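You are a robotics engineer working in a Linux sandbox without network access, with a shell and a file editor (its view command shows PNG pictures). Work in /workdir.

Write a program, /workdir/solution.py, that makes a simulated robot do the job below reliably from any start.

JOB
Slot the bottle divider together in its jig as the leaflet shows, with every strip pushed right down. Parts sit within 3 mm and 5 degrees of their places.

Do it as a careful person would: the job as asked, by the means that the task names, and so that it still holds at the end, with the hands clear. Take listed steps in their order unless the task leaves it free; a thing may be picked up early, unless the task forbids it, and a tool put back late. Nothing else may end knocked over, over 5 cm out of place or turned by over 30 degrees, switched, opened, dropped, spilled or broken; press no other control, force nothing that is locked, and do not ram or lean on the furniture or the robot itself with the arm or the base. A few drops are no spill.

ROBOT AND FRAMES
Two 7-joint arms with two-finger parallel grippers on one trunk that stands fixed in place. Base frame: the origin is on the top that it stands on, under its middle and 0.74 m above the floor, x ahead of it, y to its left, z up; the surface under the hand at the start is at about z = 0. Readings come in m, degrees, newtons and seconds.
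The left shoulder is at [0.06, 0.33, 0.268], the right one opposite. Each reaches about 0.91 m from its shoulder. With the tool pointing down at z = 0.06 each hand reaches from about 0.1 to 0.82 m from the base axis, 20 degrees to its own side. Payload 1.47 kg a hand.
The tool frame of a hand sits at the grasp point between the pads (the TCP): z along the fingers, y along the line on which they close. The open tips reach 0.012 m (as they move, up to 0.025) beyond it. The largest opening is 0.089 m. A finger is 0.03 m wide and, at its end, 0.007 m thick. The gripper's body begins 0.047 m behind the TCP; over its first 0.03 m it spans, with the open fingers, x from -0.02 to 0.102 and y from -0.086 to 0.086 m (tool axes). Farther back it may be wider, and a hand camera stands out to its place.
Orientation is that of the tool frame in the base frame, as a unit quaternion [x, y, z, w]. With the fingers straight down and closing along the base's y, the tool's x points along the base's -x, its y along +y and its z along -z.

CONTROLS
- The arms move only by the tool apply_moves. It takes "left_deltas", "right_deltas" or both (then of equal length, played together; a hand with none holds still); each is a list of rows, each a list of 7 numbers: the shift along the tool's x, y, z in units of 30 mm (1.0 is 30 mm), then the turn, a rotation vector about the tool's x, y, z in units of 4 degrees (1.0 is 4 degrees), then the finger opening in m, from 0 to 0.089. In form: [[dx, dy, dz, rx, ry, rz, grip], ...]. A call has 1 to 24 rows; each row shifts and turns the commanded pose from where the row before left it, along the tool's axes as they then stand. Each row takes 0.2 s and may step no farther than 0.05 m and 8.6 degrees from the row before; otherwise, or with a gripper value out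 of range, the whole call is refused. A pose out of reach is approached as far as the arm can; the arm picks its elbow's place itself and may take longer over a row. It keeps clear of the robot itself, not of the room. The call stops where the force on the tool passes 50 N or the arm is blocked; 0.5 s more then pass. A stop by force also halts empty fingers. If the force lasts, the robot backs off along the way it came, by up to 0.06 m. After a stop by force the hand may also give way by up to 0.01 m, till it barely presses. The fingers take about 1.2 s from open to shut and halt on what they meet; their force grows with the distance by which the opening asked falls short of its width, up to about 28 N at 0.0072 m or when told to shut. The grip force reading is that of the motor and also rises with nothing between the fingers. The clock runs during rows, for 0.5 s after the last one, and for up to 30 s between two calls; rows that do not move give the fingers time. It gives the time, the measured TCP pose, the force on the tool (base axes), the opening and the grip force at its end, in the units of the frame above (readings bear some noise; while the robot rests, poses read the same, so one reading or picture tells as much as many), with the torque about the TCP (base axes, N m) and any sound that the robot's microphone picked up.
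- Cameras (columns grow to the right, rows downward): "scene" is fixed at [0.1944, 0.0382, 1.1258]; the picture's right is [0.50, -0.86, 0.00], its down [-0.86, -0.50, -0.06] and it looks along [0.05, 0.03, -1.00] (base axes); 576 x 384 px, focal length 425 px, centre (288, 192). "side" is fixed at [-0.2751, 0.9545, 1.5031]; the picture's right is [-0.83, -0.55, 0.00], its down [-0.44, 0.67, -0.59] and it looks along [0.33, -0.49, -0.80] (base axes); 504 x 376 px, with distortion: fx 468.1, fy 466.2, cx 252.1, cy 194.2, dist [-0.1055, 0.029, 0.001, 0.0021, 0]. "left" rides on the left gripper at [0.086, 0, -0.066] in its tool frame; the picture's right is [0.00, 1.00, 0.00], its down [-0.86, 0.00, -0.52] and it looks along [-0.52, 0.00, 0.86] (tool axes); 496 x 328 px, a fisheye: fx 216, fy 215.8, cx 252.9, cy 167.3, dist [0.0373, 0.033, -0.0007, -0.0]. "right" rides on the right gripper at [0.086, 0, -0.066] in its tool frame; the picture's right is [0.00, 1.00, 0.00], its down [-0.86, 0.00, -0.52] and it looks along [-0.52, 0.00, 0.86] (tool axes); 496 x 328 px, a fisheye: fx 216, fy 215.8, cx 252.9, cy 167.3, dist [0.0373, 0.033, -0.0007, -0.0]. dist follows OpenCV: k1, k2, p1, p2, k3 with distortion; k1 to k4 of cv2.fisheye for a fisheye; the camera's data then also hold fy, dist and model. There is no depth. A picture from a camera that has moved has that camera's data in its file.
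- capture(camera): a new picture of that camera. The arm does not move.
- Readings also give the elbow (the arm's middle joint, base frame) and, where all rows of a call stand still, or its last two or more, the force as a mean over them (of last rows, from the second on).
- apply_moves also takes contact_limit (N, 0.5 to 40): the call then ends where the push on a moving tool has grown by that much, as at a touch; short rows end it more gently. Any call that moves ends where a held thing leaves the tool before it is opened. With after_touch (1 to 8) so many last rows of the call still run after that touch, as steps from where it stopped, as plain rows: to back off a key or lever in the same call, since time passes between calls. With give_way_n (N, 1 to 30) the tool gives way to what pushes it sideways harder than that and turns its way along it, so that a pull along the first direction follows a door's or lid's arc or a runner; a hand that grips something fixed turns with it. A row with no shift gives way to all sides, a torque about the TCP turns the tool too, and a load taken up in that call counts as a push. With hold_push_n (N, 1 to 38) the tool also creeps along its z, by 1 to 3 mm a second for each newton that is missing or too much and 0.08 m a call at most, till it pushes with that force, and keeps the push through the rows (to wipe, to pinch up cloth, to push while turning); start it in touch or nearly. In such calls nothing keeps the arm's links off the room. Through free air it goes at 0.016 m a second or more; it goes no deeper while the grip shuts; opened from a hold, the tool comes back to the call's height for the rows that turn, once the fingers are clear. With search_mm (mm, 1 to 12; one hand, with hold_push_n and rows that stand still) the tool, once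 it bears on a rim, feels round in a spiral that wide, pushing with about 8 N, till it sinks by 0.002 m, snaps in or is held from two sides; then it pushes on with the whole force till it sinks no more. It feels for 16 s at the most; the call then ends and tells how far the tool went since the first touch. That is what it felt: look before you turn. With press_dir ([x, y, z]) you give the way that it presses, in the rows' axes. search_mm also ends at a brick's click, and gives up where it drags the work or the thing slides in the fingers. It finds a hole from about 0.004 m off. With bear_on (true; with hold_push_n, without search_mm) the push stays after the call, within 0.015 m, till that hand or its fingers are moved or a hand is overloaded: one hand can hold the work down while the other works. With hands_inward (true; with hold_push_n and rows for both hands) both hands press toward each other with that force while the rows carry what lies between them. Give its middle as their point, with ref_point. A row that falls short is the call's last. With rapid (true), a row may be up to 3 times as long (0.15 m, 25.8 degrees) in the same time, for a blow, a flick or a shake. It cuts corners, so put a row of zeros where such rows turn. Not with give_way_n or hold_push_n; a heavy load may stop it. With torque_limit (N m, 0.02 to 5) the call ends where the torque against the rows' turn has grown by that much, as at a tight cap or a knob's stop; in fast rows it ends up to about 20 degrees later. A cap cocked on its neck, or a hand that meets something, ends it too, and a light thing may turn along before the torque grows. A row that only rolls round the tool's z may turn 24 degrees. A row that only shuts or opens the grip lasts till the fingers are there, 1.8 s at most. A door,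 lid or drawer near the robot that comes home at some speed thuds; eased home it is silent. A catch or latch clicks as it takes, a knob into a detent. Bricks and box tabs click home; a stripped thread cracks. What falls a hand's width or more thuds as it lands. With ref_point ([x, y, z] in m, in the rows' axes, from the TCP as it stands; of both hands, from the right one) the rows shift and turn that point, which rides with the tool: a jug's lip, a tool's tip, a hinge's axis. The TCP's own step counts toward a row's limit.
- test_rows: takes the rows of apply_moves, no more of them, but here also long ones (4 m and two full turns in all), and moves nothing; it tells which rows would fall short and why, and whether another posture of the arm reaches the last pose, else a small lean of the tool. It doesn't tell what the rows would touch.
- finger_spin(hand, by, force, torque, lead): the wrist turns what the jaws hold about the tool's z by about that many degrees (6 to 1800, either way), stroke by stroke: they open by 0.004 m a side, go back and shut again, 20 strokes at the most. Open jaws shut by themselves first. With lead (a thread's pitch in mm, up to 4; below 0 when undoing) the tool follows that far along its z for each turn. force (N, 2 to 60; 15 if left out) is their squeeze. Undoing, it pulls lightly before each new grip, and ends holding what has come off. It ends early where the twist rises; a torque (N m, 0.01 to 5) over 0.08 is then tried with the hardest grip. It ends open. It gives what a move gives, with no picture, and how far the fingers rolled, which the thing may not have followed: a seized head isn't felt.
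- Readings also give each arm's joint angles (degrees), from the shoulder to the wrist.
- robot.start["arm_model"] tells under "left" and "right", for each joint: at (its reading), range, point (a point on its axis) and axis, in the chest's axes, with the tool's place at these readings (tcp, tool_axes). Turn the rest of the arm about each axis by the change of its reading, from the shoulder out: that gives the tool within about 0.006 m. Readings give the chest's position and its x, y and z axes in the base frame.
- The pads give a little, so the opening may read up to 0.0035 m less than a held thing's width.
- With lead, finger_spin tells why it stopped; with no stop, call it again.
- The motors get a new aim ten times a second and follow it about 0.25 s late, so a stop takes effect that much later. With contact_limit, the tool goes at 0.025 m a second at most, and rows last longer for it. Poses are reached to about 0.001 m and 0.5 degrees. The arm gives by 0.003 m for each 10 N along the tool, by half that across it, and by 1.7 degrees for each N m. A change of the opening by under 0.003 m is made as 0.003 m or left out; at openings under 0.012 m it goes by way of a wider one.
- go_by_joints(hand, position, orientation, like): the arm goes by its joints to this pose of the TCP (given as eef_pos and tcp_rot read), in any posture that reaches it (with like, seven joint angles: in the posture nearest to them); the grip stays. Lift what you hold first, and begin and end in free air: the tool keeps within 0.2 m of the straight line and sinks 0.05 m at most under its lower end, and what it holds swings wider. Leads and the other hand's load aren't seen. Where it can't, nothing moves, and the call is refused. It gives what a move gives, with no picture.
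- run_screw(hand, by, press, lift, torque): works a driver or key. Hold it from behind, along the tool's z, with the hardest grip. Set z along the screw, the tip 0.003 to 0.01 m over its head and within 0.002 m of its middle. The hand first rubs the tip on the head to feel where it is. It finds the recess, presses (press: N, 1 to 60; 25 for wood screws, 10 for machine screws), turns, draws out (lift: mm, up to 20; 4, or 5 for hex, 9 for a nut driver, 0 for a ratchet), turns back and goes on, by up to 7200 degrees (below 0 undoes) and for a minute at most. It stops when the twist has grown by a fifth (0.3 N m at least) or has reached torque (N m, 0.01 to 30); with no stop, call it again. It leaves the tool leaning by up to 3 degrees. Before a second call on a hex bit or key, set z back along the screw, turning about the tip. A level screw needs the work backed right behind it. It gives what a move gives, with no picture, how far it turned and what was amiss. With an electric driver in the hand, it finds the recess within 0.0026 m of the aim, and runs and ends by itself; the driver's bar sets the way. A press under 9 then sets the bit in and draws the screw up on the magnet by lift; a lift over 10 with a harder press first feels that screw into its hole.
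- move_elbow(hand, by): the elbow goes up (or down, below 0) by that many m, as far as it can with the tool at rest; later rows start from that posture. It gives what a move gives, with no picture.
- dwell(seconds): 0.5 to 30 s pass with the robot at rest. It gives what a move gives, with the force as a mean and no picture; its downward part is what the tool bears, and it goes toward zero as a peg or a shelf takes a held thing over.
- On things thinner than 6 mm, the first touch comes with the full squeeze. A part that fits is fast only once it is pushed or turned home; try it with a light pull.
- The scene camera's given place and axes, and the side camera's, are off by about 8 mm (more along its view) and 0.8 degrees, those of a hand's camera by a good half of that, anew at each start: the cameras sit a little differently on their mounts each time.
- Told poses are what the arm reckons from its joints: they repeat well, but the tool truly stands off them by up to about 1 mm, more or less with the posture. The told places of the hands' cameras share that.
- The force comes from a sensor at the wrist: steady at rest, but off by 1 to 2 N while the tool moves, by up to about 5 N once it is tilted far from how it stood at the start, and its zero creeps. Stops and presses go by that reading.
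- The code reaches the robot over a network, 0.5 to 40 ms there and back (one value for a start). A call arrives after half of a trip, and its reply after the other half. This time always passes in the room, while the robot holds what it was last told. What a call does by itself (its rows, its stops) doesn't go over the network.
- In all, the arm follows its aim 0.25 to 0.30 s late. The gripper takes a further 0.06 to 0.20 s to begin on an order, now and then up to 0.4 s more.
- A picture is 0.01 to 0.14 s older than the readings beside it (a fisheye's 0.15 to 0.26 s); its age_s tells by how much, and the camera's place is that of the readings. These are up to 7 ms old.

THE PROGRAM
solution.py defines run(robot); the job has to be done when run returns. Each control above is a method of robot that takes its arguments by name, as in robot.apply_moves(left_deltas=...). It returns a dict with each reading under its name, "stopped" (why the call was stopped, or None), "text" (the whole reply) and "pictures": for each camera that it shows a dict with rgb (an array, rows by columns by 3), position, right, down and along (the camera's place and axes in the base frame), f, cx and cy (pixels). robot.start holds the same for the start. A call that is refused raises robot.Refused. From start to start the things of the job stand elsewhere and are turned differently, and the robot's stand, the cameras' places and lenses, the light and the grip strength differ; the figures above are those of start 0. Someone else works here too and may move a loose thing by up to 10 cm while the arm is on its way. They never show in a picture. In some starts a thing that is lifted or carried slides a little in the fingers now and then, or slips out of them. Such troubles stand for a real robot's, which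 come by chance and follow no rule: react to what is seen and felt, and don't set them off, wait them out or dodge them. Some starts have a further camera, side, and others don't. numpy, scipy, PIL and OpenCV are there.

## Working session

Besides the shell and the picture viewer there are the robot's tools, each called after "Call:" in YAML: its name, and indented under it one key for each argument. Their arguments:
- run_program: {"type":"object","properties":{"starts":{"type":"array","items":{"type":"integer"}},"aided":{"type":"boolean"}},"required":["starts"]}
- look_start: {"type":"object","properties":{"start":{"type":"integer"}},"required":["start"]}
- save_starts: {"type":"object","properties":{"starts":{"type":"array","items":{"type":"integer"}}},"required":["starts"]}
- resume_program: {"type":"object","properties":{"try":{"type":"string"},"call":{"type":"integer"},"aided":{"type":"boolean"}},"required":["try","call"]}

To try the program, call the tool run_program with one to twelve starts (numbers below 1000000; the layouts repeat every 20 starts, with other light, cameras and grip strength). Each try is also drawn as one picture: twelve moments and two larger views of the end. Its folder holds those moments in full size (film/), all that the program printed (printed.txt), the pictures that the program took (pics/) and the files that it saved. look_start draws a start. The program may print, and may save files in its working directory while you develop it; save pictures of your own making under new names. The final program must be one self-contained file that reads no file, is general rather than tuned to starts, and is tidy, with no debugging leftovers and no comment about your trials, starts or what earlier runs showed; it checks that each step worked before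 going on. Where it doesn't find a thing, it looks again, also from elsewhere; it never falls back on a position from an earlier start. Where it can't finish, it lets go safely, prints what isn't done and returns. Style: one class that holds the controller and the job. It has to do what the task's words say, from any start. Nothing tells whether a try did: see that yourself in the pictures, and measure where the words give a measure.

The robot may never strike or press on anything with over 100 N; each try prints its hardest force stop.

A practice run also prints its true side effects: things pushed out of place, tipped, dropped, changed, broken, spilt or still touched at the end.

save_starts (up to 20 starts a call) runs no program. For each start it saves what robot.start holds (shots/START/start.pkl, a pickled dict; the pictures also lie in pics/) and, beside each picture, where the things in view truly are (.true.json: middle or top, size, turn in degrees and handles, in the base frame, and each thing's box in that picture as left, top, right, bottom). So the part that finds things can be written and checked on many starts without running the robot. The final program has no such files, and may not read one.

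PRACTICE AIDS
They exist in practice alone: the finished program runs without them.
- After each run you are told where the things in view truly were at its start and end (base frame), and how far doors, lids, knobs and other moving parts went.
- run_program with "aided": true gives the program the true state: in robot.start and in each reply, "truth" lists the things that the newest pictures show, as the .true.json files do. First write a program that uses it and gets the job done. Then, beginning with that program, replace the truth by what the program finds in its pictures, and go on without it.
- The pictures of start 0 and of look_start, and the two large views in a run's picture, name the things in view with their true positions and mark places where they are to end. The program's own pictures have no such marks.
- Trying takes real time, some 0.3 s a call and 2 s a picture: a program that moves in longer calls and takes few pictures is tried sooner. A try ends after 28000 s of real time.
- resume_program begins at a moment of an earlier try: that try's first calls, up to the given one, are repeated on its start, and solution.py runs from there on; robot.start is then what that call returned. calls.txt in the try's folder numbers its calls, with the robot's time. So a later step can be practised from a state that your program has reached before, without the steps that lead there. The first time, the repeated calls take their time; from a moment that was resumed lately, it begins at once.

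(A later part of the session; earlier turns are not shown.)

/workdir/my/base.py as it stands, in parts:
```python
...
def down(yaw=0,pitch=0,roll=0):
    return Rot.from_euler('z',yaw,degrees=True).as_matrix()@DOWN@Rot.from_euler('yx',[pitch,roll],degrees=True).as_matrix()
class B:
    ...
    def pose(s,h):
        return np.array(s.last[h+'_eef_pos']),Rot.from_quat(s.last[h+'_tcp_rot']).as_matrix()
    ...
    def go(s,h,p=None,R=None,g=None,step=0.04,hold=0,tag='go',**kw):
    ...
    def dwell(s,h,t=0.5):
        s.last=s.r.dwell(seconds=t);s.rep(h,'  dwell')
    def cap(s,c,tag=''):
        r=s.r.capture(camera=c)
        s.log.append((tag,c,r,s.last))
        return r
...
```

Call:
run_program:
  starts: [0]
  aided: true

```text
start 0: the program ran to its end; ended at 322 s after 235 calls; force stops 0; side effects: none; picture: runs/005_start0/film.png
truly, at the start (base frame, m): long divider strip middle [0.325, 0.459, 0.047], turned 0.0 degrees; long divider strip middle [0.325, 0.422, 0.047], turned 0.0 degrees; long divider strip middle [0.325, 0.385, 0.047], turned 0.0 degrees; long divider strip middle [0.325, 0.348, 0.047], turned 0.0 degrees; long divider strip middle [0.325, 0.311, 0.047], turned 0.0 degrees; short divider strip middle [0.285, -0.167, 0.047], turned 0.0 degrees; short divider strip middle [0.285, -0.203, 0.047], turned 0.0 degrees; short divider strip middle [0.285, -0.239, 0.047], turned 0.0 degrees; short divider strip middle [0.285, -0.275, 0.047], turned 0.0 degrees; short divider strip middle [0.285, -0.311, 0.047], turned 0.0 degrees; short divider strip middle [0.285, -0.347, 0.047], turned 0.0 degrees; short divider strip middle [0.285, -0.383, 0.047], turned 0.0 degrees; leaflet middle [0.571, 0.028, 0.133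], turned -93.0 degrees
truly, at the end (base frame, m): long divider strip middle [0.19, 0.07, 0.047], turned 90.0 degrees; long divider strip middle [0.235, 0.07, 0.047], turned 90.0 degrees; long divider strip middle [0.28, 0.07, 0.047], turned 90.0 degrees; long divider strip middle [0.325, 0.07, 0.047], turned 90.0 degrees; long divider strip middle [0.37, 0.07, 0.047], turned 90.0 degrees; short divider strip middle [0.279, 0.205, 0.047], turned 0.0 degrees; short divider strip middle [0.28, 0.16, 0.047], turned 0.0 degrees; short divider strip middle [0.28, 0.115, 0.047], turned 0.0 degrees; short divider strip middle [0.28, 0.07, 0.047], turned 0.0 degrees; short divider strip middle [0.28, 0.025, 0.047], turned 0.0 degrees; short divider strip middle [0.28, -0.02, 0.047], turned 0.0 degrees; short divider strip middle [0.28, -0.065, 0.047], turned 0.0 degrees; leaflet middle [0.571, 0.028, 0.133], turned -93.0 degrees
11] F [-0.5, -0.1, 0.6] T [0.03, -0.08, 0.0] op 0.0028 24.8 t 302.6 
go r [302.5 -65.  124. ] err [ 0.1 -2.   0.4] ang [0.   0.   0.11] F [-0.4, -0.1, 0.5] T [0.02, -0.07, 0.0] op 0.0028 25.1 t 303.5 
go r [302.5 -65.  118. ] err [ 0.4 -1.6  1.2] ang [0.11 0.   0.11] F [-0.5, -0.3, 0.8] T [0.06, -0.07, -0.01] op 0.0028 24.4 t 304.5 
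go r [302.5 -65.  112. ] err [ 0.4 -1.7  0.9] ang [0.11 0.   0.11] F [-0.2, -0.1, 0.2] T [0.02, -0.03, 0.0] op 0.0028 25.0 t 305.4 
go r [302.5 -65.  104. ] err [ 0.6 -1.5  0.5] ang [0.   0.   0.11] F [-0.7, 0.1, 0.7] T [-0.01, -0.11, 0.0] op 0.0028 25.2 t 306.4 
go r [302.5 -65.   96. ] err [ 0.4 -0.6  1.6] ang [0.34 0.   0.11] F [-0.9, 2.4, 1.7] T [0.12, -0.08, -0.02] op 0.0028 25.1 t 307.3 
go r [302.5 -65.   88. ] err [ 0.1 -0.6  1.2] ang [0.23 0.11 0.11] F [-1.9, 2.8, 2.7] T [0.15, 0.01, -0.04] op 0.0028 24.7 t 308.4 
go r [302.5 -65.   80. ] err [ 0.3 -0.5  0.9] ang [0.11 0.23 0.11] F [-1.4, 3.3, 2.4] T [0.06, 0.04, -0.04] op 0.0028 25.0 t 309.4 
go r [302.5 -65.   76. ] err [ 0.3 -0.6  1.5] ang [0.11 0.11 0.11] F [-2.2, 3.3, 2.9] T [-0.04, 0.03, -0.04] op 0.0028 24.8 t 310.3 
go r [302.5 -65.   74. ] err [ 0.2 -0.5  2.8] ang [0.11 0.   0.11] F [-4.1, 2.2, 6.5] T [0.02, 0.18, 0.02] op 0.0028 24.9 t 311.1 
     truth [0.281, -0.066, 0.047] 0.0 0 [0.012, 0.082] rel [-21.7  -0.5 -29.8]
go r [302.5 -65.   74. ] err [ 0.2 -0.5  2.8] ang [0.11 0.   0.11] F [-0.7, 0.3, 0.7] T [-0.02, -0.12, -0.01] op 0.02 0.1 t 313.1 
     truth [0.281, -0.066, 0.047] 0.0 0 [0.012, 0.082] rel [-21.7  -0.5 -29.8]
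go r [280. -65. 140.] err [ 0.  -2.2  1. ] ang [ 0.11 -0.11  0.  ] F [-0.1, -0.1, 0.6] T [0.03, -0.01, 0.0] op 0.02 0.2 t 314.1 
     truth [0.28, -0.066, 0.047] 0.0 0 [0.012, 0.082] rel [  0.    1.2 -94. ]
go r [280. -65. 140.] err [ 0.  -2.1  0.9] ang [ 0.11 -0.11  0.  ] F [-0.1, -0.2, 0.5] T [0.03, -0.02, 0.0] op 0.0 22.9 t 315.7 
go r [280. -65. 100.] err [ 0.4 -1.4  6.9] ang [ 0.34 -0.23  0.11] F [-0.6, -0.1, 2.1] T [0.05, -0.06, 0.01] op 0.0 22.7 t 318.9 stopped in row 11 (right hand): the force on the tool changed by as mu
     truth [0.28, -0.065, 0.047] 0.0 1 [0.012, 0.082] rel [ -0.4   1.4 -59.9]
go r [280. -65. 140.] err [0.3 0.  0.1] ang [-0.    0.11  0.  ] F [-0.4, 0.1, 0.8] T [-0.01, -0.07, 0.0] op 0.0 22.4 t 319.8 
     truth [0.28, -0.065, 0.047] 0.0 1 [0.012, 0.082] rel [ -0.3   0.  -93.1]
go r [ 280. -260.  250.] err [-0.7  0.4  0.2] ang [ 0.   -0.11  0.  ] F [-0.7, -0.3, 0.8] T [0.06, -0.1, -0.01] op 0.02 0.0 t 321.6
```

```bash
cd /workdir; f=$(ls -d runs/* | tail -1)/printed.txt; head -28 $f | cut -c1-190; grep -A 48 'SHORT 0' $f | cut -c1-170
```

```text
<class 'list'> [{'name': 'long divider strip', 'centre': [0.325, 0.459, 0.047], 'size': [0.35, 0.003, 0.07], 'yaw': 0.0, 'tilt': 0, 'foot_top_z': [0.012, 0.082]}, {'name': 'long divider stri
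go r [ 280. -260.  250.] err [-0.3 -0.3 -0.2] ang [ 0.11 -0.34  0.  ] F [-0.4, 0.0, 0.3] T [0.01, -0.07, 0.0] op 0.02 0.0 t 1.9 
LONG 0
go l [325. 311. 140.] err [-0.6  0.5  0.8] ang [-0.23  0.23  0.11] F [0.0, -0.1, 0.0] T [0.02, 0.0, 0.0] op 0.0196 0.0 t 3.9 
go l [325. 311.  76.] err [-0.4  0.1  0.4] ang [-0.23  0.23  0.  ] F [0.1, 0.1, 0.0] T [-0.01, 0.02, 0.0] op 0.0196 0.1 t 5.0 
go l [325. 311.  76.] err [-0.4  0.1  0.4] ang [-0.23  0.23  0.  ] F [0.2, 0.0, -0.1] T [0.0, 0.03, 0.0] op 0.0028 24.9 t 7.0 
     truth [0.325, 0.311, 0.047] 0.0 0 [0.012, 0.082] rel [  0.4  -0.1 -29.4]
go l [325. 311. 180.] err [-0.3  0.   0.6] ang [-0.23  0.23  0.  ] F [0.2, -0.2, 0.0] T [0.03, 0.03, -0.01] op 0.0028 25.1 t 8.1 
     truth [0.325, 0.311, 0.151] 0.0 0 [0.116, 0.186] rel [  0.3   0.  -29.6]
go l [325. 211. 180.] err [-0.1 -0.3  0.2] ang [-0.11  0.    0.  ] F [0.0, 0.1, -0.2] T [-0.02, 0.0, -0.01] op 0.0028 25.0 t 9.4 
go l [370.  70. 180.] err [0.4 0.1 0.5] ang [-0.08  0.08 -0.16] F [0.1, 0.1, -0.1] T [-0.02, 0.01, 0.0] op 0.0028 25.4 t 12.5 
     truth [0.37, 0.07, 0.151] 90.0 0 [0.116, 0.186] rel [ -0.4  -0.1 -29.5]
go l [370.  70. 122.] err [-0.2  0.  -0.2] ang [-0.08  0.08 -0.16] F [0.0, 0.0, 0.1] T [0.01, 0.0, 0.0] op 0.0028 25.0 t 13.8 
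     truth [0.37, 0.07, 0.093] 90.0 0 [0.057, 0.128] rel [  0.2   0.  -28.8]
go l [370.  70. 112.] err [-0.5  0.2  0.9] ang [-0.08  0.08 -0.16] F [0.2, -0.1, 0.1] T [0.02, 0.02, 0.0] op 0.0028 25.3 t 14.9 
go l [370.  70. 104.] err [-0.1  0.2  0.1] ang [-0.08  0.08 -0.16] F [-0.2, -0.1, 0.0] T [0.02, -0.03, 0.0] op 0.0028 24.9 t 16.0 
go l [370.  70.  96.] err [0.  0.1 0.5] ang [-0.08  0.08 -0.16] F [0.2, 0.2, 0.0] T [-0.02, 0.01, 0.02] op 0.0032 25.3 t 17.0 
go l [370.  70.  88.] err [-0.1  0.   0. ] ang [-0.08  0.08 -0.16] F [0.0, -0.1, -0.1] T [0.01, 0.0, 0.03] op 0.0032 25.3 t 18.1 
go l [370.  70.  80.] err [ 0.1 -0.1  0.2] ang [-0.08  0.08 -0.16] F [0.1, -0.2, 0.0] T [0.04, 0.04, 0.02] op 0.0032 24.6 t 19.1 
go l [370.  70.  76.] err [0.4 0.1 0.6] ang [-0.16  0.16 -0.16] F [0.2, 0.0, 0.3] T [-0.04, 0.0, 0.03] op 0.0032 25.4 t 20.0 
go l [370.  70.  74.] err [0.5 0.  2.6] ang [-0.16  0.16 -0.16] F [-1.4, 1.5, 4.9] T [0.0, 0.06, 0.04] op 0.0028 25.2 t 20.8 
     truth [0.37, 0.07, 0.047] 90.0 0 [0.012, 0.082] rel [ -0.5   0.  -29.6]
go l [370.  70.  74.] err [0.4 0.1 2.6] ang [-0.16  0.16 -0.16] F [0.2, 0.2, 0.2] T [-0.02, 0.03, 0.0] op 0.02 0.1 t 22.7 
     truth [0.37, 0.07, 0.047] 90.0 0 [0.012, 0.082] rel [ -0.4  -0.1 -29.6]
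go l [370.  70. 140.] err [-0.2  1.  -0.3] ang [-0.16  0.   -0.16] F [0.2, 0.1, -0.1] T [0.0, 0.03, -0.01] op 0.02 0.1 t 23.7 
     truth [0.37, 0.07, 0.047] 90.0 0 [0.012, 0.082] rel [  0.2  -1.  -92.7]
LONG 1
go l [325. 348. 140.] err [0.3 0.  0. ] ang [0.   0.34 0.11] F [0.2, -0.2, -0.1] T [0.04, 0.02, -0.01] op 0.02 0.1 t 26.8 
SHORT 0
go r [ 307.5 -167.   140. ] err [-0.5 -0.2  0. ] ang [ 0.   -0.23  0.11] F [-0.4, -0.4, 0.2] T [0.07, -0.07, 0.0] op 0.02 0.1 t 118.5 
go r [ 307.5 -167.    76. ] err [-0.2 -0.3 -0.1] ang [ 0.   -0.23  0.11] F [-0.2, -0.2, 0.3] T [0.03, -0.05, 0.0] op 0.02 0.1 t 119.7 
go r [ 307.5 -167.    76. ] err [-0.2  0.  -0.2] ang [ 0.23 -0.23  0.11] F [-0.6, 1.9, 0.1] T [0.11, -0.08, -0.01] op 0.0028 25.2 t 121.6 
     truth [0.285, -0.167, 0.047] 0.0 0 [0.012, 0.082] rel [-22.3   0.  -28.8]
go r [ 307.5 -167.   176. ] err [-0.4 -0.9 -0.6] ang [0. 0. 0.] F [-0.7, -0.2, 0.2] T [0.05, -0.1, -0.01] op 0.0028 24.8 t 122.8 
     truth [0.285, -0.168, 0.147] 0.0 0 [0.111, 0.182] rel [-22.1  -0.1 -28.4]
go r [302.5 205.  176. ] err [ 0.  -0.3 -0.5] ang [0.11 0.   0.  ] F [-0.2, -0.2, 0.3] T [0.03, -0.03, -0.01] op 0.0028 24.9 t 125.5 
     truth [0.28, 0.205, 0.146] 0.0 0 [0.111, 0.182] rel [-22.5   0.3 -29.5]
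go r [302.5 205.  151. ] err [-0.1 -0.1 -1.6] ang [0. 0. 0.] F [-0.2, -0.3, 0.5] T [0.06, -0.03, 0.0] op 0.0028 25.1 t 127.5 
go r [302.5 205.  141. ] err [ 0.  -0.2 -0.8] ang [0. 0. 0.] F [-0.4, -0.2, 0.2] T [0.04, -0.06, 0.0] op 0.0028 24.7 t 128.7 
go r [302.5 205.  131. ] err [ 0.7 -0.7 -0.6] ang [0. 0. 0.] F [-0.2, 0.0, 0.1] T [0.02, -0.05, 0.0] op 0.0028 25.5 t 129.8 
go r [302.5 205.  124. ] err [ 0.1  0.2 -1.1] ang [0. 0. 0.] F [-0.4, -0.1, 0.1] T [0.02, -0.06, 0.0] op 0.0028 24.5 t 130.8 
go r [302.5 205.  118. ] err [ 0.   0.1 -0.6] ang [0. 0. 0.] F [-0.3, 0.0, 0.2] T [0.02, -0.05, 0.0] op 0.0028 25.0 t 131.7 
go r [302.5 205.  112. ] err [ 0.1  0.2 -0.2] ang [0.11 0.   0.  ] F [0.0, -0.1, 0.1] T [0.02, 0.0, 0.0] op 0.0028 24.8 t 132.6 
go r [302.5 205.  104. ] err [-0.1 -0.4 -1.4] ang [0. 0. 0.] F [-0.4, 0.1, 0.1] T [-0.01, -0.06, 0.01] op 0.0028 24.5 t 133.6 
go r [302.5 205.   96. ] err [0. 0. 0.] ang [0.11 0.   0.  ] F [-0.3, 0.0, 0.1] T [0.01, -0.05, 0.0] op 0.0028 24.7 t 134.5 
go r [302.5 205.   88. ] err [ 0.  -0.1 -0.7] ang [0. 0. 0.] F [-0.6, 0.0, 0.5] T [0.01, -0.1, 0.01] op 0.0028 25.2 t 135.7 
go r [302.5 205.   80. ] err [-0.1  0.2 -0.7] ang [0. 0. 0.] F [-0.3, -0.1, 0.4] T [0.02, -0.06, 0.0] op 0.0028 24.6 t 136.6 
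go r [302.5 205.   76. ] err [0.  0.3 0.4] ang [ 0.11 -0.23  0.  ] F [-0.1, -0.5, 2.2] T [0.09, 0.04, -0.01] op 0.0028 24.9 t 137.6 
go r [302.5 205.   74. ] err [0.2 0.9 2.5] ang [ 0.11 -0.23  0.  ] F [-0.7, -0.7, 4.5] T [0.07, -0.37, -0.05] op 0.0028 24.9 t 138.3 
     truth [0.281, 0.205, 0.047] 0.0 0 [0.012, 0.082] rel [-21.7  -0.9 -29.5]
go r [302.5 205.   74. ] err [0.3 0.6 2.5] ang [ 0.   -0.23  0.  ] F [-0.4, -0.4, 0.3] T [0.07, -0.07, 0.01] op 0.02 0.1 t 140.3 
     truth [0.281, 0.205, 0.047] 0.0 0 [0.012, 0.082] rel [-21.8  -0.6 -29.5]
go r [280. 205. 140.] err [ 0.1 -0.2 -1.3] ang [ 0.   -0.23  0.  ] F [-0.4, -0.2, -0.1] T [0.05, -0.06, 0.0] op 0.02 0.0 t 142.0 
     truth [0.28, 0.205, 0.047] 0.0 0 [0.012, 0.082] rel [ -0.1   0.2 -91.7]
go r [280. 205. 140.] err [ 0.3  0.1 -0.3] ang [ 0.11 -0.23  0.  ] F [-0.1, -0.2, 0.4] T [0.04, -0.02, -0.01] op 0.0 23.1 t 144.3 
go r [280. 205. 100.] err [0.4 1.  6.9] ang [ 0.34 -0.23  0.  ] F [-1.9, -3.4, 11.2] T [-0.04, -0.03, 0.01] op 0.0 22.3 t 147.1 
     truth [0.28, 0.206, 0.047] 0.0 1 [0.012, 0.082] rel [ -0.4   0.  -59.9]
go r [280. 205. 140.] err [-0.1 -0.3 -0.4] ang [ 0.11 -0.23  0.  ] F [-0.1, -0.2, 0.1] T [0.04, -0.02, -0.02] op 0.0 22.7 t 148.0 
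     truth [0.28, 0.205, 0.047] 0.0 0 [0.012, 0.082] rel [  0.1   0.3 -92.6]
SHORT 1
go r [ 285. -203.  140.] err [ 0.1 -0.3 -0.1] ang [ 0.   -0.23  0.  ] F [-0.3, -0.2, 0.3] T [0.04, -0.05, -0.01] op 0.02 0.1 t 151.1 
go r [ 285. -203.   88.] err [ 0.7  0.1 -0.4] ang [ 0.   -0.23  0.  ] F [-0.3, -0.1, 0.5] T [0.02, -0.04, -0.01] op 0.02 0.0 t 152.2 
go r [ 285. -203.   88.] err [ 0.7  0.1 -0.5] ang [ 0.   -0.23  0.11] F [-0.3, 0.0, 0.4] T [0.01, -0.04, 0.0] op 0.0028 24.7 t 154.2 
     truth [0.285, -0.203, 0.047] 0.0 0 [0.012, 0.082] rel [ -0.7  -0.1 -40.5]
go r [ 285. -203.  188.] err [ 0.1  0.  -0.4] ang [ 0.   -0.23  0.  ] F [-0.3, -0.6, -0.5] T [0.11, -0.06, 0.0] op 0.0028 25.2 t 155.3 
     truth [0.285, -0.203, 0.147] 0.0 0 [0.112, 0.182] rel [ -0.1   0.  -40.6]
go r [280. 160. 188.] err [ 0.3  0.  -0.1] ang [ 0.11 -0.23  0.11] F [-0.2, -0.3, 0.1] T [0.06, -0.03, -0.02] op 0.0028 25.0 t 158.1 
     truth [0.28, 0.16, 0.147] 0.0 0 [0.112, 0.182] rel [ -0.3   0.  -40.9]
go r [280. 160. 163.] err [ 0.3 -0.3 -0.6] ang [ 0.   -0.23  0.  ] F [-0.6, -0.2, 0.3] T [0.04, -0.09, 0.01] op 0.0028 25.0 t 160.0 
go r [280. 160. 153.] err [ 0.4 -0.4 -0.9] ang [ 0.   -0.11  0.  ] F [-0.6, 0.0, 0.3] T [0.01, -0.08, 0.0] op 0.0028 24.9 t 161.2 
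go r [280. 160. 143.] err [ 0.3 -0.2 -0.2] ang [ 0.11 -0.23  0.  ] F [-0.5, -0.1, 0.4] T [0.03, -0.08, 0.01] op 0.0028 24.9 t 162.3 
go r [280. 160. 136.] err [ 0.2 -0.3 -0.6] ang [ 0.11 -0.23  0.  ] F [-0.2, -0.3, 0.3] T [0.05, -0.03, 0.0] op 0.0028 24.5 t 163.2 
go r [280. 160. 130.] err [0.5 0.1 0. ] ang [ 0.11 -0.23  0.  ] F [-0.5, 0.2, 0.3] T [-0.02, -0.08, -0.01] op 0.0028 24.6 t 164.2 
go r [280. 160. 124.] err [ 0.5 -0.1 -0.1] ang [ 0.11 -0.23  0.  ] F [-0.6, 0.1, 0.4] T [0.01, -0.09, 0.01] op 0.0028 24.8 t 165.1 
go r [280. 160. 116.] err [ 1.2  0.1 -0.6] ang [ 0.11 -0.23  0.  ] F [-0.3, -0.1, 0.6] T [0.04, -0.05, 0.0] op 0.0028 24.8 t 166.3 
go r [280. 160. 108.] err [ 0.4 -0.6 -0.3] ang [ 0.11 -0.23  0.  ] F [-0.3, -0.3, 0.2] T [0.07, -0.06, -0.01] op 0.0028 24.5 t 167.2 
     truth [0.28, 0.159, 0.067] 0.0 0 [0.031, 0.102] rel [ -0.4  -0.4 -40.7]
```

```bash
cd /workdir; cat > my/e4.py <<'E'
import builtins
LOG=open('log.txt','w')
def print(*a): builtins.print(*a,file=LOG,flush=True)
def things(r,name): return [t for t in r.get('truth',[]) if t['name'].startswith(name)]
def run(robot):
    b=B(robot)
    L=sorted(things(robot.start,'long'),key=lambda t:t['centre'][1]);S=sorted(things(robot.start,'short'),key=lambda t:-t['centre'][1])
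    J=np.array([np.median([t['centre'][0] for t in S])-0.005,S[0]['centre'][1]+0.237])
    prev={}
    def near(h,name,tag):
        p,R=b.pose(h);T=things(b.last,name)
        t=min(T,key=lambda t:np.linalg.norm(np.array(t['centre'])-p+[0,0,0.035]))
        rel=R.T@(t['centre']-p)*1e3
        print('     truth',t['centre'],t['yaw'],t['tilt'],t['foot_top_z'],'rel',np.round(rel,1))
        if tag!='grip' and (np.abs(rel-prev['rel']).max()>1.6 or t['tilt']!=prev['tilt']): print('SLIP',tag,name,np.round(rel-prev['rel'],1),t['tilt'],b.last['time'])
        prev.update(rel=rel,tilt=t['tilt'])
        if b.last[h+'_opening']<0.001 or b.last['stopped']:
            print('DROP',tag,b.last['text']); b.dwell(h,1); b.cap('scene');b.cap('left');r=b.cap('right');print('DROP',[(t['centre'],t['yaw'],t['tilt']) for t in things(r,name)]); raise StopIteration
        return rel
    def allp(): return [(t['name'][:3],t['centre'],t['yaw'],t['tilt']) for t in b.last['truth']]
    def cur(t,name):
        u=min(things(b.last,name),key=lambda u:abs(u['centre'][1]-t['centre'][1]))
        if np.abs(np.array(u['centre'])-t['centre']).max()>0.0015:print('MOVED',t,u,b.last['time'])
        return np.array(u['centre'])
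    try:
      b.go('right',[J[0],J[1]-0.33,0.25],down(0),0.02)
      b.go('left',[J[0],J[1]+0.33,0.25],down(0),0.02)
      b.cap('scene')
      for h,name,T in(('left','long',L),('right','short',S)):
        for k,t in enumerate(T):
            c=np.array(t['centre']);print(name,k)
            off=0.0225*(name=='short')
            b.go(h,[c[0]+off,c[1],0.14],down(0),0.02)
            c=cur(t,name)
            b.go(h,[c[0]+off,c[1],0.076])
            b.go(h,g=0.0,hold=1);cur(t,name);near(h,name,'grip')
            b.go(h,[c[0]+off,c[1],0.18]);near(h,name,'lift')
            if name=='long':
                p=np.array([J[0]+0.045*(2-k),J[1],0.18]);R=down(90)
                b.go(h,[c[0],c[1]-0.1,0.18]);near(h,name,'carry')
            else: p=np.array([J[0]+off,J[1]+0.045*(3-k),0.18]);R=down(0)
            b.go(h,p,R);near(h,name,'carry2')
            p[2]=0.13 if name=='long' else 0.16
            b.go(h,p);rel=near(h,name,'lower')
            p-=R[:,0]*(rel[0]/1e3-off)
            b.go(h,p);near(h,name,'align')
            p[2]=0.047+rel[2]/1e3-0.001
            b.go(h,p,step=0.01);near(h,name,'insert')
            b.go(h,g=0.02,hold=1)
            p[2]=0.14;b.go(h,p)
        b.go(h,[J[0],J[1]+(0.33 if h=='left' else -0.33),0.25],down(0))
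    except StopIteration: pass
    print('LEAF',things(robot.start,'leaf'),things(b.last,'leaf'))
E
cat my/base.py my/e4.py > solution.py
```

```text
(no output)
```

Call:
run_program:
  starts: [1,2,3,4,5,6,7,8,9,10]
  aided: true

```text
start 1: the program ran to its end; ended at 199 s after 130 calls; force stops 0; side effects: none; picture: runs/006_start1/film.png
truly, at the start (base frame, m): long divider strip middle [0.375, 0.359, 0.047], turned 0.0 degrees; long divider strip middle [0.375, 0.322, 0.047], turned 0.0 degrees; long divider strip middle [0.375, 0.285, 0.047], turned 0.0 degrees; long divider strip middle [0.375, 0.248, 0.047], turned 0.0 degrees; long divider strip middle [0.375, 0.211, 0.047], turned 0.0 degrees; short divider strip middle [0.335, -0.267, 0.047], turned 0.0 degrees; short divider strip middle [0.335, -0.303, 0.047], turned 0.0 degrees; short divider strip middle [0.335, -0.339, 0.047], turned 0.0 degrees; short divider strip middle [0.335, -0.375, 0.047], turned 0.0 degrees; short divider strip middle [0.335, -0.411, 0.047], turned 0.0 degrees; short divider strip middle [0.335, -0.447, 0.047], turned 0.0 degrees; short divider strip middle [0.335, -0.483, 0.047], turned 0.0 degrees; leaflet middle [0.599, -0.106, 0.133], turned -88.0 degrees
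truly, at the end (base frame, m): long divider strip middle [0.24, -0.03, 0.047], turned 90.0 degrees; long divider strip middle [0.285, -0.03, 0.047], turned 90.0 degrees; long divider strip middle [0.33, -0.03, 0.047], turned 90.0 degrees; long divider strip middle [0.375, -0.03, 0.047], turned 90.0 degrees; long divider strip middle [0.42, -0.03, 0.047], turned 90.0 degrees; short divider strip middle [0.33, 0.105, 0.047], turned 0.0 degrees; short divider strip middle [0.33, 0.06, 0.047], turned 0.0 degrees; short divider strip middle [0.33, 0.015, 0.047], turned 0.0 degrees; short divider strip middle [0.33, -0.03, 0.047], turned 0.0 degrees; short divider strip middle [0.33, -0.076, 0.047], turned 0.0 degrees; short divider strip middle [0.33, -0.121, 0.047], turned 0.0 degrees; short divider strip middle [0.329, -0.166, 0.047], turned 0.0 degrees; leaflet middle [0.599, -0.106, 0.133], turned -88.0 degrees

start 2: the program ran to its end; ended at 208 s after 130 calls; force stops 0; side effects: none; picture: runs/006_start2/film.png
truly, at the start (base frame, m): long divider strip middle [0.375, 0.309, 0.047], turned 0.0 degrees; long divider strip middle [0.375, 0.272, 0.047], turned 0.0 degrees; long divider strip middle [0.375, 0.235, 0.047], turned 0.0 degrees; long divider strip middle [0.375, 0.198, 0.047], turned 0.0 degrees; long divider strip middle [0.375, 0.161, 0.047], turned 0.0 degrees; short divider strip middle [0.335, -0.317, 0.047], turned 0.0 degrees; short divider strip middle [0.335, -0.353, 0.047], turned 0.0 degrees; short divider strip middle [0.335, -0.389, 0.047], turned 0.0 degrees; short divider strip middle [0.335, -0.425, 0.047], turned 0.0 degrees; short divider strip middle [0.335, -0.461, 0.047], turned 0.0 degrees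; short divider strip middle [0.335, -0.497, 0.047], turned 0.0 degrees; short divider strip middle [0.335, -0.533, 0.047], turned 0.0 degrees; leaflet middle [0.614, -0.188, 0.133], turned -93.0 degrees
truly, at the end (base frame, m): long divider strip middle [0.24, -0.08, 0.047], turned 90.0 degrees; long divider strip middle [0.285, -0.08, 0.047], turned 90.0 degrees; long divider strip middle [0.33, -0.08, 0.047], turned 90.0 degrees; long divider strip middle [0.375, -0.08, 0.047], turned 90.0 degrees; long divider strip middle [0.42, -0.08, 0.047], turned 90.0 degrees; short divider strip middle [0.33, 0.055, 0.047], turned 0.0 degrees; short divider strip middle [0.33, 0.01, 0.047], turned 0.0 degrees; short divider strip middle [0.33, -0.035, 0.047], turned 0.0 degrees; short divider strip middle [0.33, -0.081, 0.047], turned 0.0 degrees; short divider strip middle [0.33, -0.125, 0.047], turned 0.0 degrees; short divider strip middle [0.33, -0.171, 0.047], turned 0.0 degrees; short divider strip middle [0.33, -0.216, 0.047], turned 0.0 degrees; leaflet middle [0.614, -0.188, 0.133], turned -93.0 degrees

start 3: the program ran to its end; ended at 211 s after 130 calls; force stops 0; side effects: none; picture: runs/006_start3/film.png
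truly, at the start (base frame, m): long divider strip middle [0.325, 0.359, 0.047], turned 0.0 degrees; long divider strip middle [0.325, 0.322, 0.047], turned 0.0 degrees; long divider strip middle [0.325, 0.285, 0.047], turned 0.0 degrees; long divider strip middle [0.325, 0.248, 0.047], turned 0.0 degrees; long divider strip middle [0.325, 0.211, 0.047], turned 0.0 degrees; short divider strip middle [0.285, -0.267, 0.047], turned 0.0 degrees; short divider strip middle [0.285, -0.303, 0.047], turned 0.0 degrees; short divider strip middle [0.285, -0.339, 0.047], turned 0.0 degrees; short divider strip middle [0.285, -0.375, 0.047], turned 0.0 degrees; short divider strip middle [0.285, -0.411, 0.047], turned 0.0 degrees; short divider strip middle [0.285, -0.447, 0.047], turned 0.0 degrees; short divider strip middle [0.285, -0.483, 0.047], turned 0.0 degrees; leaflet middle [0.586, -0.046, 0.133], turned -95.0 degrees
truly, at the end (base frame, m): long divider strip middle [0.19, -0.03, 0.047], turned 90.0 degrees; long divider strip middle [0.235, -0.03, 0.047], turned 90.0 degrees; long divider strip middle [0.28, -0.03, 0.047], turned 90.0 degrees; long divider strip middle [0.325, -0.03, 0.047], turned 90.0 degrees; long divider strip middle [0.37, -0.03, 0.047], turned 90.0 degrees; short divider strip middle [0.28, 0.105, 0.047], turned 0.0 degrees; short divider strip middle [0.28, 0.06, 0.047], turned 0.0 degrees; short divider strip middle [0.28, 0.014, 0.047], turned 0.0 degrees; short divider strip middle [0.28, -0.031, 0.047], turned 0.0 degrees; short divider strip middle [0.28, -0.076, 0.047], turned 0.0 degrees; short divider strip middle [0.28, -0.121, 0.047], turned 0.0 degrees; short divider strip middle [0.28, -0.166, 0.047], turned 0.0 degrees

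start 4: the program ran to its end; ended at 206 s after 130 calls; force stops 0; side effects: none; picture: runs/006_start4/film.png
truly, at the start (base frame, m): long divider strip middle [0.375, 0.359, 0.047], turned 0.0 degrees; long divider strip middle [0.375, 0.322, 0.047], turned 0.0 degrees; long divider strip middle [0.375, 0.285, 0.047], turned 0.0 degrees; long divider strip middle [0.375, 0.248, 0.047], turned 0.0 degrees; long divider strip middle [0.375, 0.211, 0.047], turned 0.0 degrees; short divider strip middle [0.335, -0.267, 0.047], turned 0.0 degrees; short divider strip middle [0.335, -0.303, 0.047], turned 0.0 degrees; short divider strip middle [0.335, -0.339, 0.047], turned 0.0 degrees; short divider strip middle [0.335, -0.375, 0.047], turned 0.0 degrees; short divider strip middle [0.335, -0.411, 0.047], turned 0.0 degrees; short divider strip middle [0.335, -0.447, 0.047], turned 0.0 degrees; short divider strip middle [0.335, -0.483, 0.047], turned 0.0 degrees; leaflet middle [0.626, -0.039, 0.133], turned -100.0 degrees
truly, at the end (base frame, m): long divider strip middle [0.24, -0.03, 0.047], turned 90.0 degrees; long divider strip middle [0.285, -0.03, 0.047], turned 90.0 degrees; long divider strip middle [0.33, -0.03, 0.047], turned 90.0 degrees; long divider strip middle [0.375, -0.03, 0.047], turned 90.0 degrees; long divider strip middle [0.42, -0.03, 0.047], turned 90.0 degrees; short divider strip middle [0.33, 0.105, 0.047], turned 0.0 degrees; short divider strip middle [0.33, 0.06, 0.047], turned 0.0 degrees; short divider strip middle [0.33, 0.015, 0.047], turned 0.0 degrees; short divider strip middle [0.33, -0.03, 0.047], turned 0.0 degrees; short divider strip middle [0.33, -0.076, 0.047], turned 0.0 degrees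; short divider strip middle [0.329, -0.121, 0.047], turned 0.0 degrees; short divider strip middle [0.329, -0.166, 0.047], turned 0.0 degrees

start 5: the program ran to its end; ended at 208 s after 130 calls; force stops 0; side effects: none; picture: runs/006_start5/film.png
truly, at the start (base frame, m): long divider strip middle [0.375, 0.359, 0.047], turned 0.0 degrees; long divider strip middle [0.375, 0.322, 0.047], turned 0.0 degrees; long divider strip middle [0.381, 0.285, 0.047], turned 0.0 degrees; long divider strip middle [0.375, 0.248, 0.047], turned 0.0 degrees; long divider strip middle [0.375, 0.211, 0.047], turned 0.0 degrees; short divider strip middle [0.335, -0.267, 0.047], turned 0.0 degrees; short divider strip middle [0.335, -0.303, 0.047], turned 0.0 degrees; short divider strip middle [0.335, -0.339, 0.047], turned 0.0 degrees; short divider strip middle [0.335, -0.375, 0.047], turned 0.0 degrees; short divider strip middle [0.335, -0.411, 0.047], turned 0.0 degrees; short divider strip middle [0.335, -0.447, 0.047], turned 0.0 degrees; short divider strip middle [0.335, -0.483, 0.047], turned 0.0 degrees; leaflet middle [0.592, -0.167, 0.133], turned -89.0 degrees
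truly, at the end (base frame, m): long divider strip middle [0.24, -0.03, 0.047], turned 90.0 degrees; long divider strip middle [0.285, -0.03, 0.047], turned 90.0 degrees; long divider strip middle [0.33, -0.03, 0.047], turned 90.0 degrees; long divider strip middle [0.375, -0.03, 0.047], turned 90.0 degrees; long divider strip middle [0.42, -0.03, 0.047], turned 90.0 degrees; short divider strip middle [0.33, 0.105, 0.047], turned 0.0 degrees; short divider strip middle [0.33, 0.06, 0.047], turned 0.0 degrees; short divider strip middle [0.33, 0.014, 0.047], turned 0.0 degrees; short divider strip middle [0.33, -0.031, 0.047], turned 0.0 degrees; short divider strip middle [0.33, -0.076, 0.047], turned 0.0 degrees; short divider strip middle [0.33, -0.121, 0.047], turned 0.0 degrees; short divider strip middle [0.33, -0.166, 0.047], turned 0.0 degrees; leaflet middle [0.592, -0.167, 0.133], turned -89.0 degrees

start 6: the program ran to its end; ended at 77 s after 55 calls; force stops 0; side effects: none; picture: runs/006_start6/film.png
truly, at the start (base frame, m): long divider strip middle [0.325, 0.409, 0.047], turned 0.0 degrees; long divider strip middle [0.325, 0.372, 0.047], turned 0.0 degrees; long divider strip middle [0.325, 0.335, 0.047], turned 0.0 degrees; long divider strip middle [0.325, 0.298, 0.047], turned 0.0 degrees; long divider strip middle [0.325, 0.261, 0.047], turned 0.0 degrees; short divider strip middle [0.285, -0.217, 0.047], turned 0.0 degrees; short divider strip middle [0.285, -0.253, 0.047], turned 0.0 degrees; short divider strip middle [0.285, -0.289, 0.047], turned 0.0 degrees; short divider strip middle [0.285, -0.325, 0.047], turned 0.0 degrees; short divider strip middle [0.285, -0.361, 0.047], turned 0.0 degrees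; short divider strip middle [0.285, -0.397, 0.047], turned 0.0 degrees; short divider strip middle [0.285, -0.433, 0.047], turned 0.0 degrees; leaflet middle [0.589, -0.103, 0.133], turned -88.0 degrees
truly, at the end (base frame, m): long divider strip middle [0.326, 0.409, 0.047], turned 0.0 degrees; long divider strip middle [0.235, 0.02, 0.047], turned 90.0 degrees; long divider strip middle [0.28, 0.02, 0.047], turned 90.0 degrees; long divider strip middle [0.325, 0.02, 0.047], turned 90.0 degrees; long divider strip middle [0.37, 0.02, 0.047], turned 90.0 degrees; short divider strip middle [0.285, -0.217, 0.047], turned 0.0 degrees; short divider strip middle [0.285, -0.253, 0.047], turned 0.0 degrees; short divider strip middle [0.285, -0.289, 0.047], turned 0.0 degrees; short divider strip middle [0.285, -0.325, 0.047], turned 0.0 degrees; short divider strip middle [0.285, -0.361, 0.047], turned 0.0 degrees; short divider strip middle [0.285, -0.397, 0.047], turned 0.0 degrees; short divider strip middle [0.285, -0.433, 0.047], turned 0.0 degrees; leaflet middle [0.589, -0.103, 0.133], turned -88.0 degrees

start 7: the program ran to its end; ended at 210 s after 130 calls; force stops 0; side effects: none; picture: runs/006_start7/film.png
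truly, at the start (base frame, m): long divider strip middle [0.325, 0.309, 0.047], turned 0.0 degrees; long divider strip middle [0.325, 0.272, 0.047], turned 0.0 degrees; long divider strip middle [0.325, 0.235, 0.047], turned 0.0 degrees; long divider strip middle [0.325, 0.198, 0.047], turned 0.0 degrees; long divider strip middle [0.325, 0.161, 0.047], turned 0.0 degrees; short divider strip middle [0.285, -0.317, 0.047], turned 0.0 degrees; short divider strip middle [0.285, -0.353, 0.047], turned 0.0 degrees; short divider strip middle [0.285, -0.389, 0.047], turned 0.0 degrees; short divider strip middle [0.285, -0.425, 0.047], turned 0.0 degrees; short divider strip middle [0.285, -0.461, 0.047], turned 0.0 degrees; short divider strip middle [0.285, -0.497, 0.047], turned 0.0 degrees; short divider strip middle [0.285, -0.533, 0.047], turned 0.0 degrees; leaflet middle [0.542, -0.122, 0.133], turned -90.0 degrees
truly, at the end (base frame, m): long divider strip middle [0.19, -0.08, 0.047], turned 90.0 degrees; long divider strip middle [0.235, -0.08, 0.047], turned 90.0 degrees; long divider strip middle [0.28, -0.08, 0.047], turned 90.0 degrees; long divider strip middle [0.325, -0.08, 0.047], turned 90.0 degrees; long divider strip middle [0.37, -0.08, 0.047], turned 90.0 degrees; short divider strip middle [0.28, 0.055, 0.047], turned 0.0 degrees; short divider strip middle [0.28, 0.01, 0.047], turned 0.0 degrees; short divider strip middle [0.28, -0.035, 0.047], turned 0.0 degrees; short divider strip middle [0.28, -0.081, 0.047], turned 0.0 degrees; short divider strip middle [0.28, -0.126, 0.047], turned 0.0 degrees; short divider strip middle [0.28, -0.171, 0.047], turned 0.0 degrees; short divider strip middle [0.279, -0.216, 0.047], turned 0.0 degrees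; leaflet middle [0.542, -0.122, 0.133], turned -90.0 degrees

start 8: the program ran to its end; ended at 11 s after 12 calls; force stops 0; side effects: none; picture: runs/006_start8/film.png
truly, at the start (base frame, m): long divider strip middle [0.375, 0.359, 0.047], turned 0.0 degrees; long divider strip middle [0.375, 0.322, 0.047], turned 0.0 degrees; long divider strip middle [0.375, 0.285, 0.047], turned 0.0 degrees; long divider strip middle [0.375, 0.248, 0.047], turned 0.0 degrees; long divider strip middle [0.375, 0.211, 0.047], turned 0.0 degrees; short divider strip middle [0.335, -0.267, 0.047], turned 0.0 degrees; short divider strip middle [0.335, -0.303, 0.047], turned 0.0 degrees; short divider strip middle [0.335, -0.339, 0.047], turned 0.0 degrees; short divider strip middle [0.335, -0.375, 0.047], turned 0.0 degrees; short divider strip middle [0.335, -0.411, 0.047], turned 0.0 degrees; short divider strip middle [0.335, -0.447, 0.047], turned 0.0 degrees; short divider strip middle [0.335, -0.483, 0.047], turned 0.0 degrees; leaflet middle [0.636, -0.165, 0.133], turned -92.0 degrees
truly, at the end (base frame, m): long divider strip middle [0.375, 0.359, 0.047], turned 0.0 degrees; long divider strip middle [0.375, 0.322, 0.047], turned 0.0 degrees; long divider strip middle [0.375, 0.285, 0.047], turned 0.0 degrees; long divider strip middle [0.375, 0.248, 0.047], turned 0.0 degrees; long divider strip middle [0.376, 0.167, 0.033], turned -1.0 degrees; short divider strip middle [0.335, -0.267, 0.047], turned 0.0 degrees; short divider strip middle [0.335, -0.303, 0.047], turned 0.0 degrees; short divider strip middle [0.335, -0.339, 0.047], turned 0.0 degrees; short divider strip middle [0.335, -0.375, 0.047], turned 0.0 degrees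; short divider strip middle [0.335, -0.411, 0.047], turned 0.0 degrees; short divider strip middle [0.335, -0.447, 0.047], turned 0.0 degrees; short divider strip middle [0.335, -0.483, 0.047], turned 0.0 degrees; leaflet middle [0.636, -0.165, 0.133], turned -92.0 degrees

start 9: the program ran to its end; ended at 157 s after 107 calls; force stops 0; side effects: none; picture: runs/006_start9/film.png
truly, at the start (base frame, m): long divider strip middle [0.375, 0.359, 0.047], turned 0.0 degrees; long divider strip middle [0.375, 0.322, 0.047], turned 0.0 degrees; long divider strip middle [0.375, 0.285, 0.047], turned 0.0 degrees; long divider strip middle [0.375, 0.248, 0.047], turned 0.0 degrees; long divider strip middle [0.375, 0.211, 0.047], turned 0.0 degrees; short divider strip middle [0.335, -0.267, 0.047], turned 0.0 degrees; short divider strip middle [0.335, -0.303, 0.047], turned 0.0 degrees; short divider strip middle [0.335, -0.339, 0.047], turned 0.0 degrees; short divider strip middle [0.335, -0.375, 0.047], turned 0.0 degrees; short divider strip middle [0.335, -0.411, 0.047], turned 0.0 degrees; short divider strip middle [0.335, -0.447, 0.047], turned 0.0 degrees; short divider strip middle [0.335, -0.483, 0.047], turned 0.0 degrees; leaflet middle [0.61, -0.122, 0.133], turned -84.0 degrees
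truly, at the end (base frame, m): long divider strip middle [0.24, -0.03, 0.047], turned 90.0 degrees; long divider strip middle [0.285, -0.03, 0.047], turned 90.0 degrees; long divider strip middle [0.33, -0.03, 0.047], turned 90.0 degrees; long divider strip middle [0.375, -0.03, 0.047], turned 90.0 degrees; long divider strip middle [0.42, -0.03, 0.047], turned 90.0 degrees; short divider strip middle [0.33, 0.105, 0.047], turned 0.0 degrees; short divider strip middle [0.33, 0.06, 0.047], turned 0.0 degrees; short divider strip middle [0.33, 0.015, 0.047], turned 0.0 degrees; short divider strip middle [0.33, -0.03, 0.047], turned 0.0 degrees; short divider strip middle [0.339, -0.411, 0.047], turned 0.0 degrees; short divider strip middle [0.335, -0.447, 0.047], turned 0.0 degrees; short divider strip middle [0.335, -0.483, 0.047], turned 0.0 degrees; leaflet middle [0.61, -0.122, 0.133], turned -84.0 degrees

start 10: the program ran to its end; ended at 124 s after 88 calls; force stops 0; side effects: none; picture: runs/006_start10/film.png
truly, at the start (base frame, m): long divider strip middle [0.375, 0.359, 0.047], turned 0.0 degrees; long divider strip middle [0.375, 0.322, 0.047], turned 0.0 degrees; long divider strip middle [0.375, 0.285, 0.047], turned 0.0 degrees; long divider strip middle [0.375, 0.248, 0.047], turned 0.0 degrees; long divider strip middle [0.375, 0.211, 0.047], turned 0.0 degrees; short divider strip middle [0.335, -0.267, 0.047], turned 0.0 degrees; short divider strip middle [0.335, -0.303, 0.047], turned 0.0 degrees; short divider strip middle [0.335, -0.339, 0.047], turned 0.0 degrees; short divider strip middle [0.335, -0.375, 0.047], turned 0.0 degrees; short divider strip middle [0.335, -0.411, 0.047], turned 0.0 degrees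; short divider strip middle [0.335, -0.447, 0.047], turned 0.0 degrees; short divider strip middle [0.335, -0.483, 0.047], turned 0.0 degrees; leaflet middle [0.633, -0.047, 0.133], turned -82.0 degrees
truly, at the end (base frame, m): long divider strip middle [0.24, -0.03, 0.047], turned 90.0 degrees; long divider strip middle [0.285, -0.029, 0.047], turned 90.0 degrees; long divider strip middle [0.33, -0.03, 0.047], turned 90.0 degrees; long divider strip middle [0.375, -0.029, 0.047], turned 90.0 degrees; long divider strip middle [0.42, -0.029, 0.047], turned 90.0 degrees; short divider strip middle [0.331, 0.105, 0.047], turned 0.0 degrees; short divider strip middle [0.33, 0.06, 0.047], turned 0.0 degrees; short divider strip middle [0.335, -0.28, 0.044], turned 0.0 degrees; short divider strip middle [0.335, -0.375, 0.047], turned 0.0 degrees; short divider strip middle [0.335, -0.411, 0.047], turned 0.0 degrees; short divider strip middle [0.335, -0.447, 0.047], turned 0.0 degrees; short divider strip middle [0.335, -0.483, 0.047], turned 0.0 degrees; leaflet middle [0.633, -0.047, 0.133], turned -82.0 degrees
```

```bash
cd /workdir; for d in $(ls -d runs/* | tail -10); do echo $d; grep 'SLIP\|DROP\|MOVED' $d/log.txt | cut -c1-420; done
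```

```text
runs/006_start1
SLIP carry2 short [-0.3  1.7  0.2] 0 144.1
runs/006_start10
SLIP carry2 long [ 0.3 -0.6  7.2] 0 45.4
SLIP carry2 short [ -1.  -58.5 107.7] 90 122.8
DROP carry2 time: 122.8
DROP [([0.331, 0.105, 0.047], 0.0, 0), ([0.33, 0.06, 0.047], 0.0, 0), ([0.335, -0.28, 0.044], 0.0, 90), ([0.335, -0.375, 0.047], 0.0, 0), ([0.335, -0.411, 0.047], 0.0, 0), ([0.335, -0.447, 0.047], 0.0, 0), ([0.335, -0.483, 0.047], 0.0, 0)]
runs/006_start2
SLIP insert long [-0.2  0.3  0.4] 1 70.3
runs/006_start3
SLIP carry2 long [1.6 0.4 0. ] 0 87.7
runs/006_start4
runs/006_start5
SLIP insert long [ 0.7 -0.1 -1.2] 1 88.4
runs/006_start6
SLIP carry long [-0.7 -0.8  5.6] 0 10.2
SLIP lift long [ 0.3 -0.1 -0. ] 0 25.7
SLIP lift long [ 0.   0.5 -0.1] 0 58.7
SLIP lift long [ -0.6  -0.1 104.2] 0 75.2
DROP lift time: 75.2
DROP [([0.326, 0.409, 0.047], 0.0, 0), ([0.235, 0.02, 0.047], 90.0, 0), ([0.28, 0.02, 0.047], 90.0, 0), ([0.325, 0.02, 0.047], 90.0, 0), ([0.37, 0.02, 0.047], 90.0, 0)]
runs/006_start7
SLIP insert long [ 1.  -0.9 -0.6] 4 71.5
SLIP lift short [ 0.1  0.1 -0.3] 0 199.4
runs/006_start8
SLIP carry long [ -0.8  56.1 118.3] 21 9.5
DROP carry time: 9.5
DROP [([0.375, 0.359, 0.047], 0.0, 0), ([0.375, 0.322, 0.047], 0.0, 0), ([0.375, 0.285, 0.047], 0.0, 0), ([0.375, 0.248, 0.047], 0.0, 0), ([0.376, 0.167, 0.033], -1.0, 21)]
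runs/006_start9
SLIP lift long [0.3 0.5 3.7] 0 41.8
SLIP carry2 long [-0.2 -0.3  3.5] 0 62.5
SLIP lift short [ -3.1  -0.1 103.6] 0 155.9
DROP lift time: 155.9
DROP [([0.33, 0.105, 0.047], 0.0, 0), ([0.33, 0.06, 0.047], 0.0, 0), ([0.33, 0.015, 0.047], 0.0, 0), ([0.33, -0.03, 0.047], 0.0, 0), ([0.339, -0.411, 0.047], 0.0, 0), ([0.335, -0.447, 0.047], 0.0, 0), ([0.335, -0.483, 0.047], 0.0, 0)]
```

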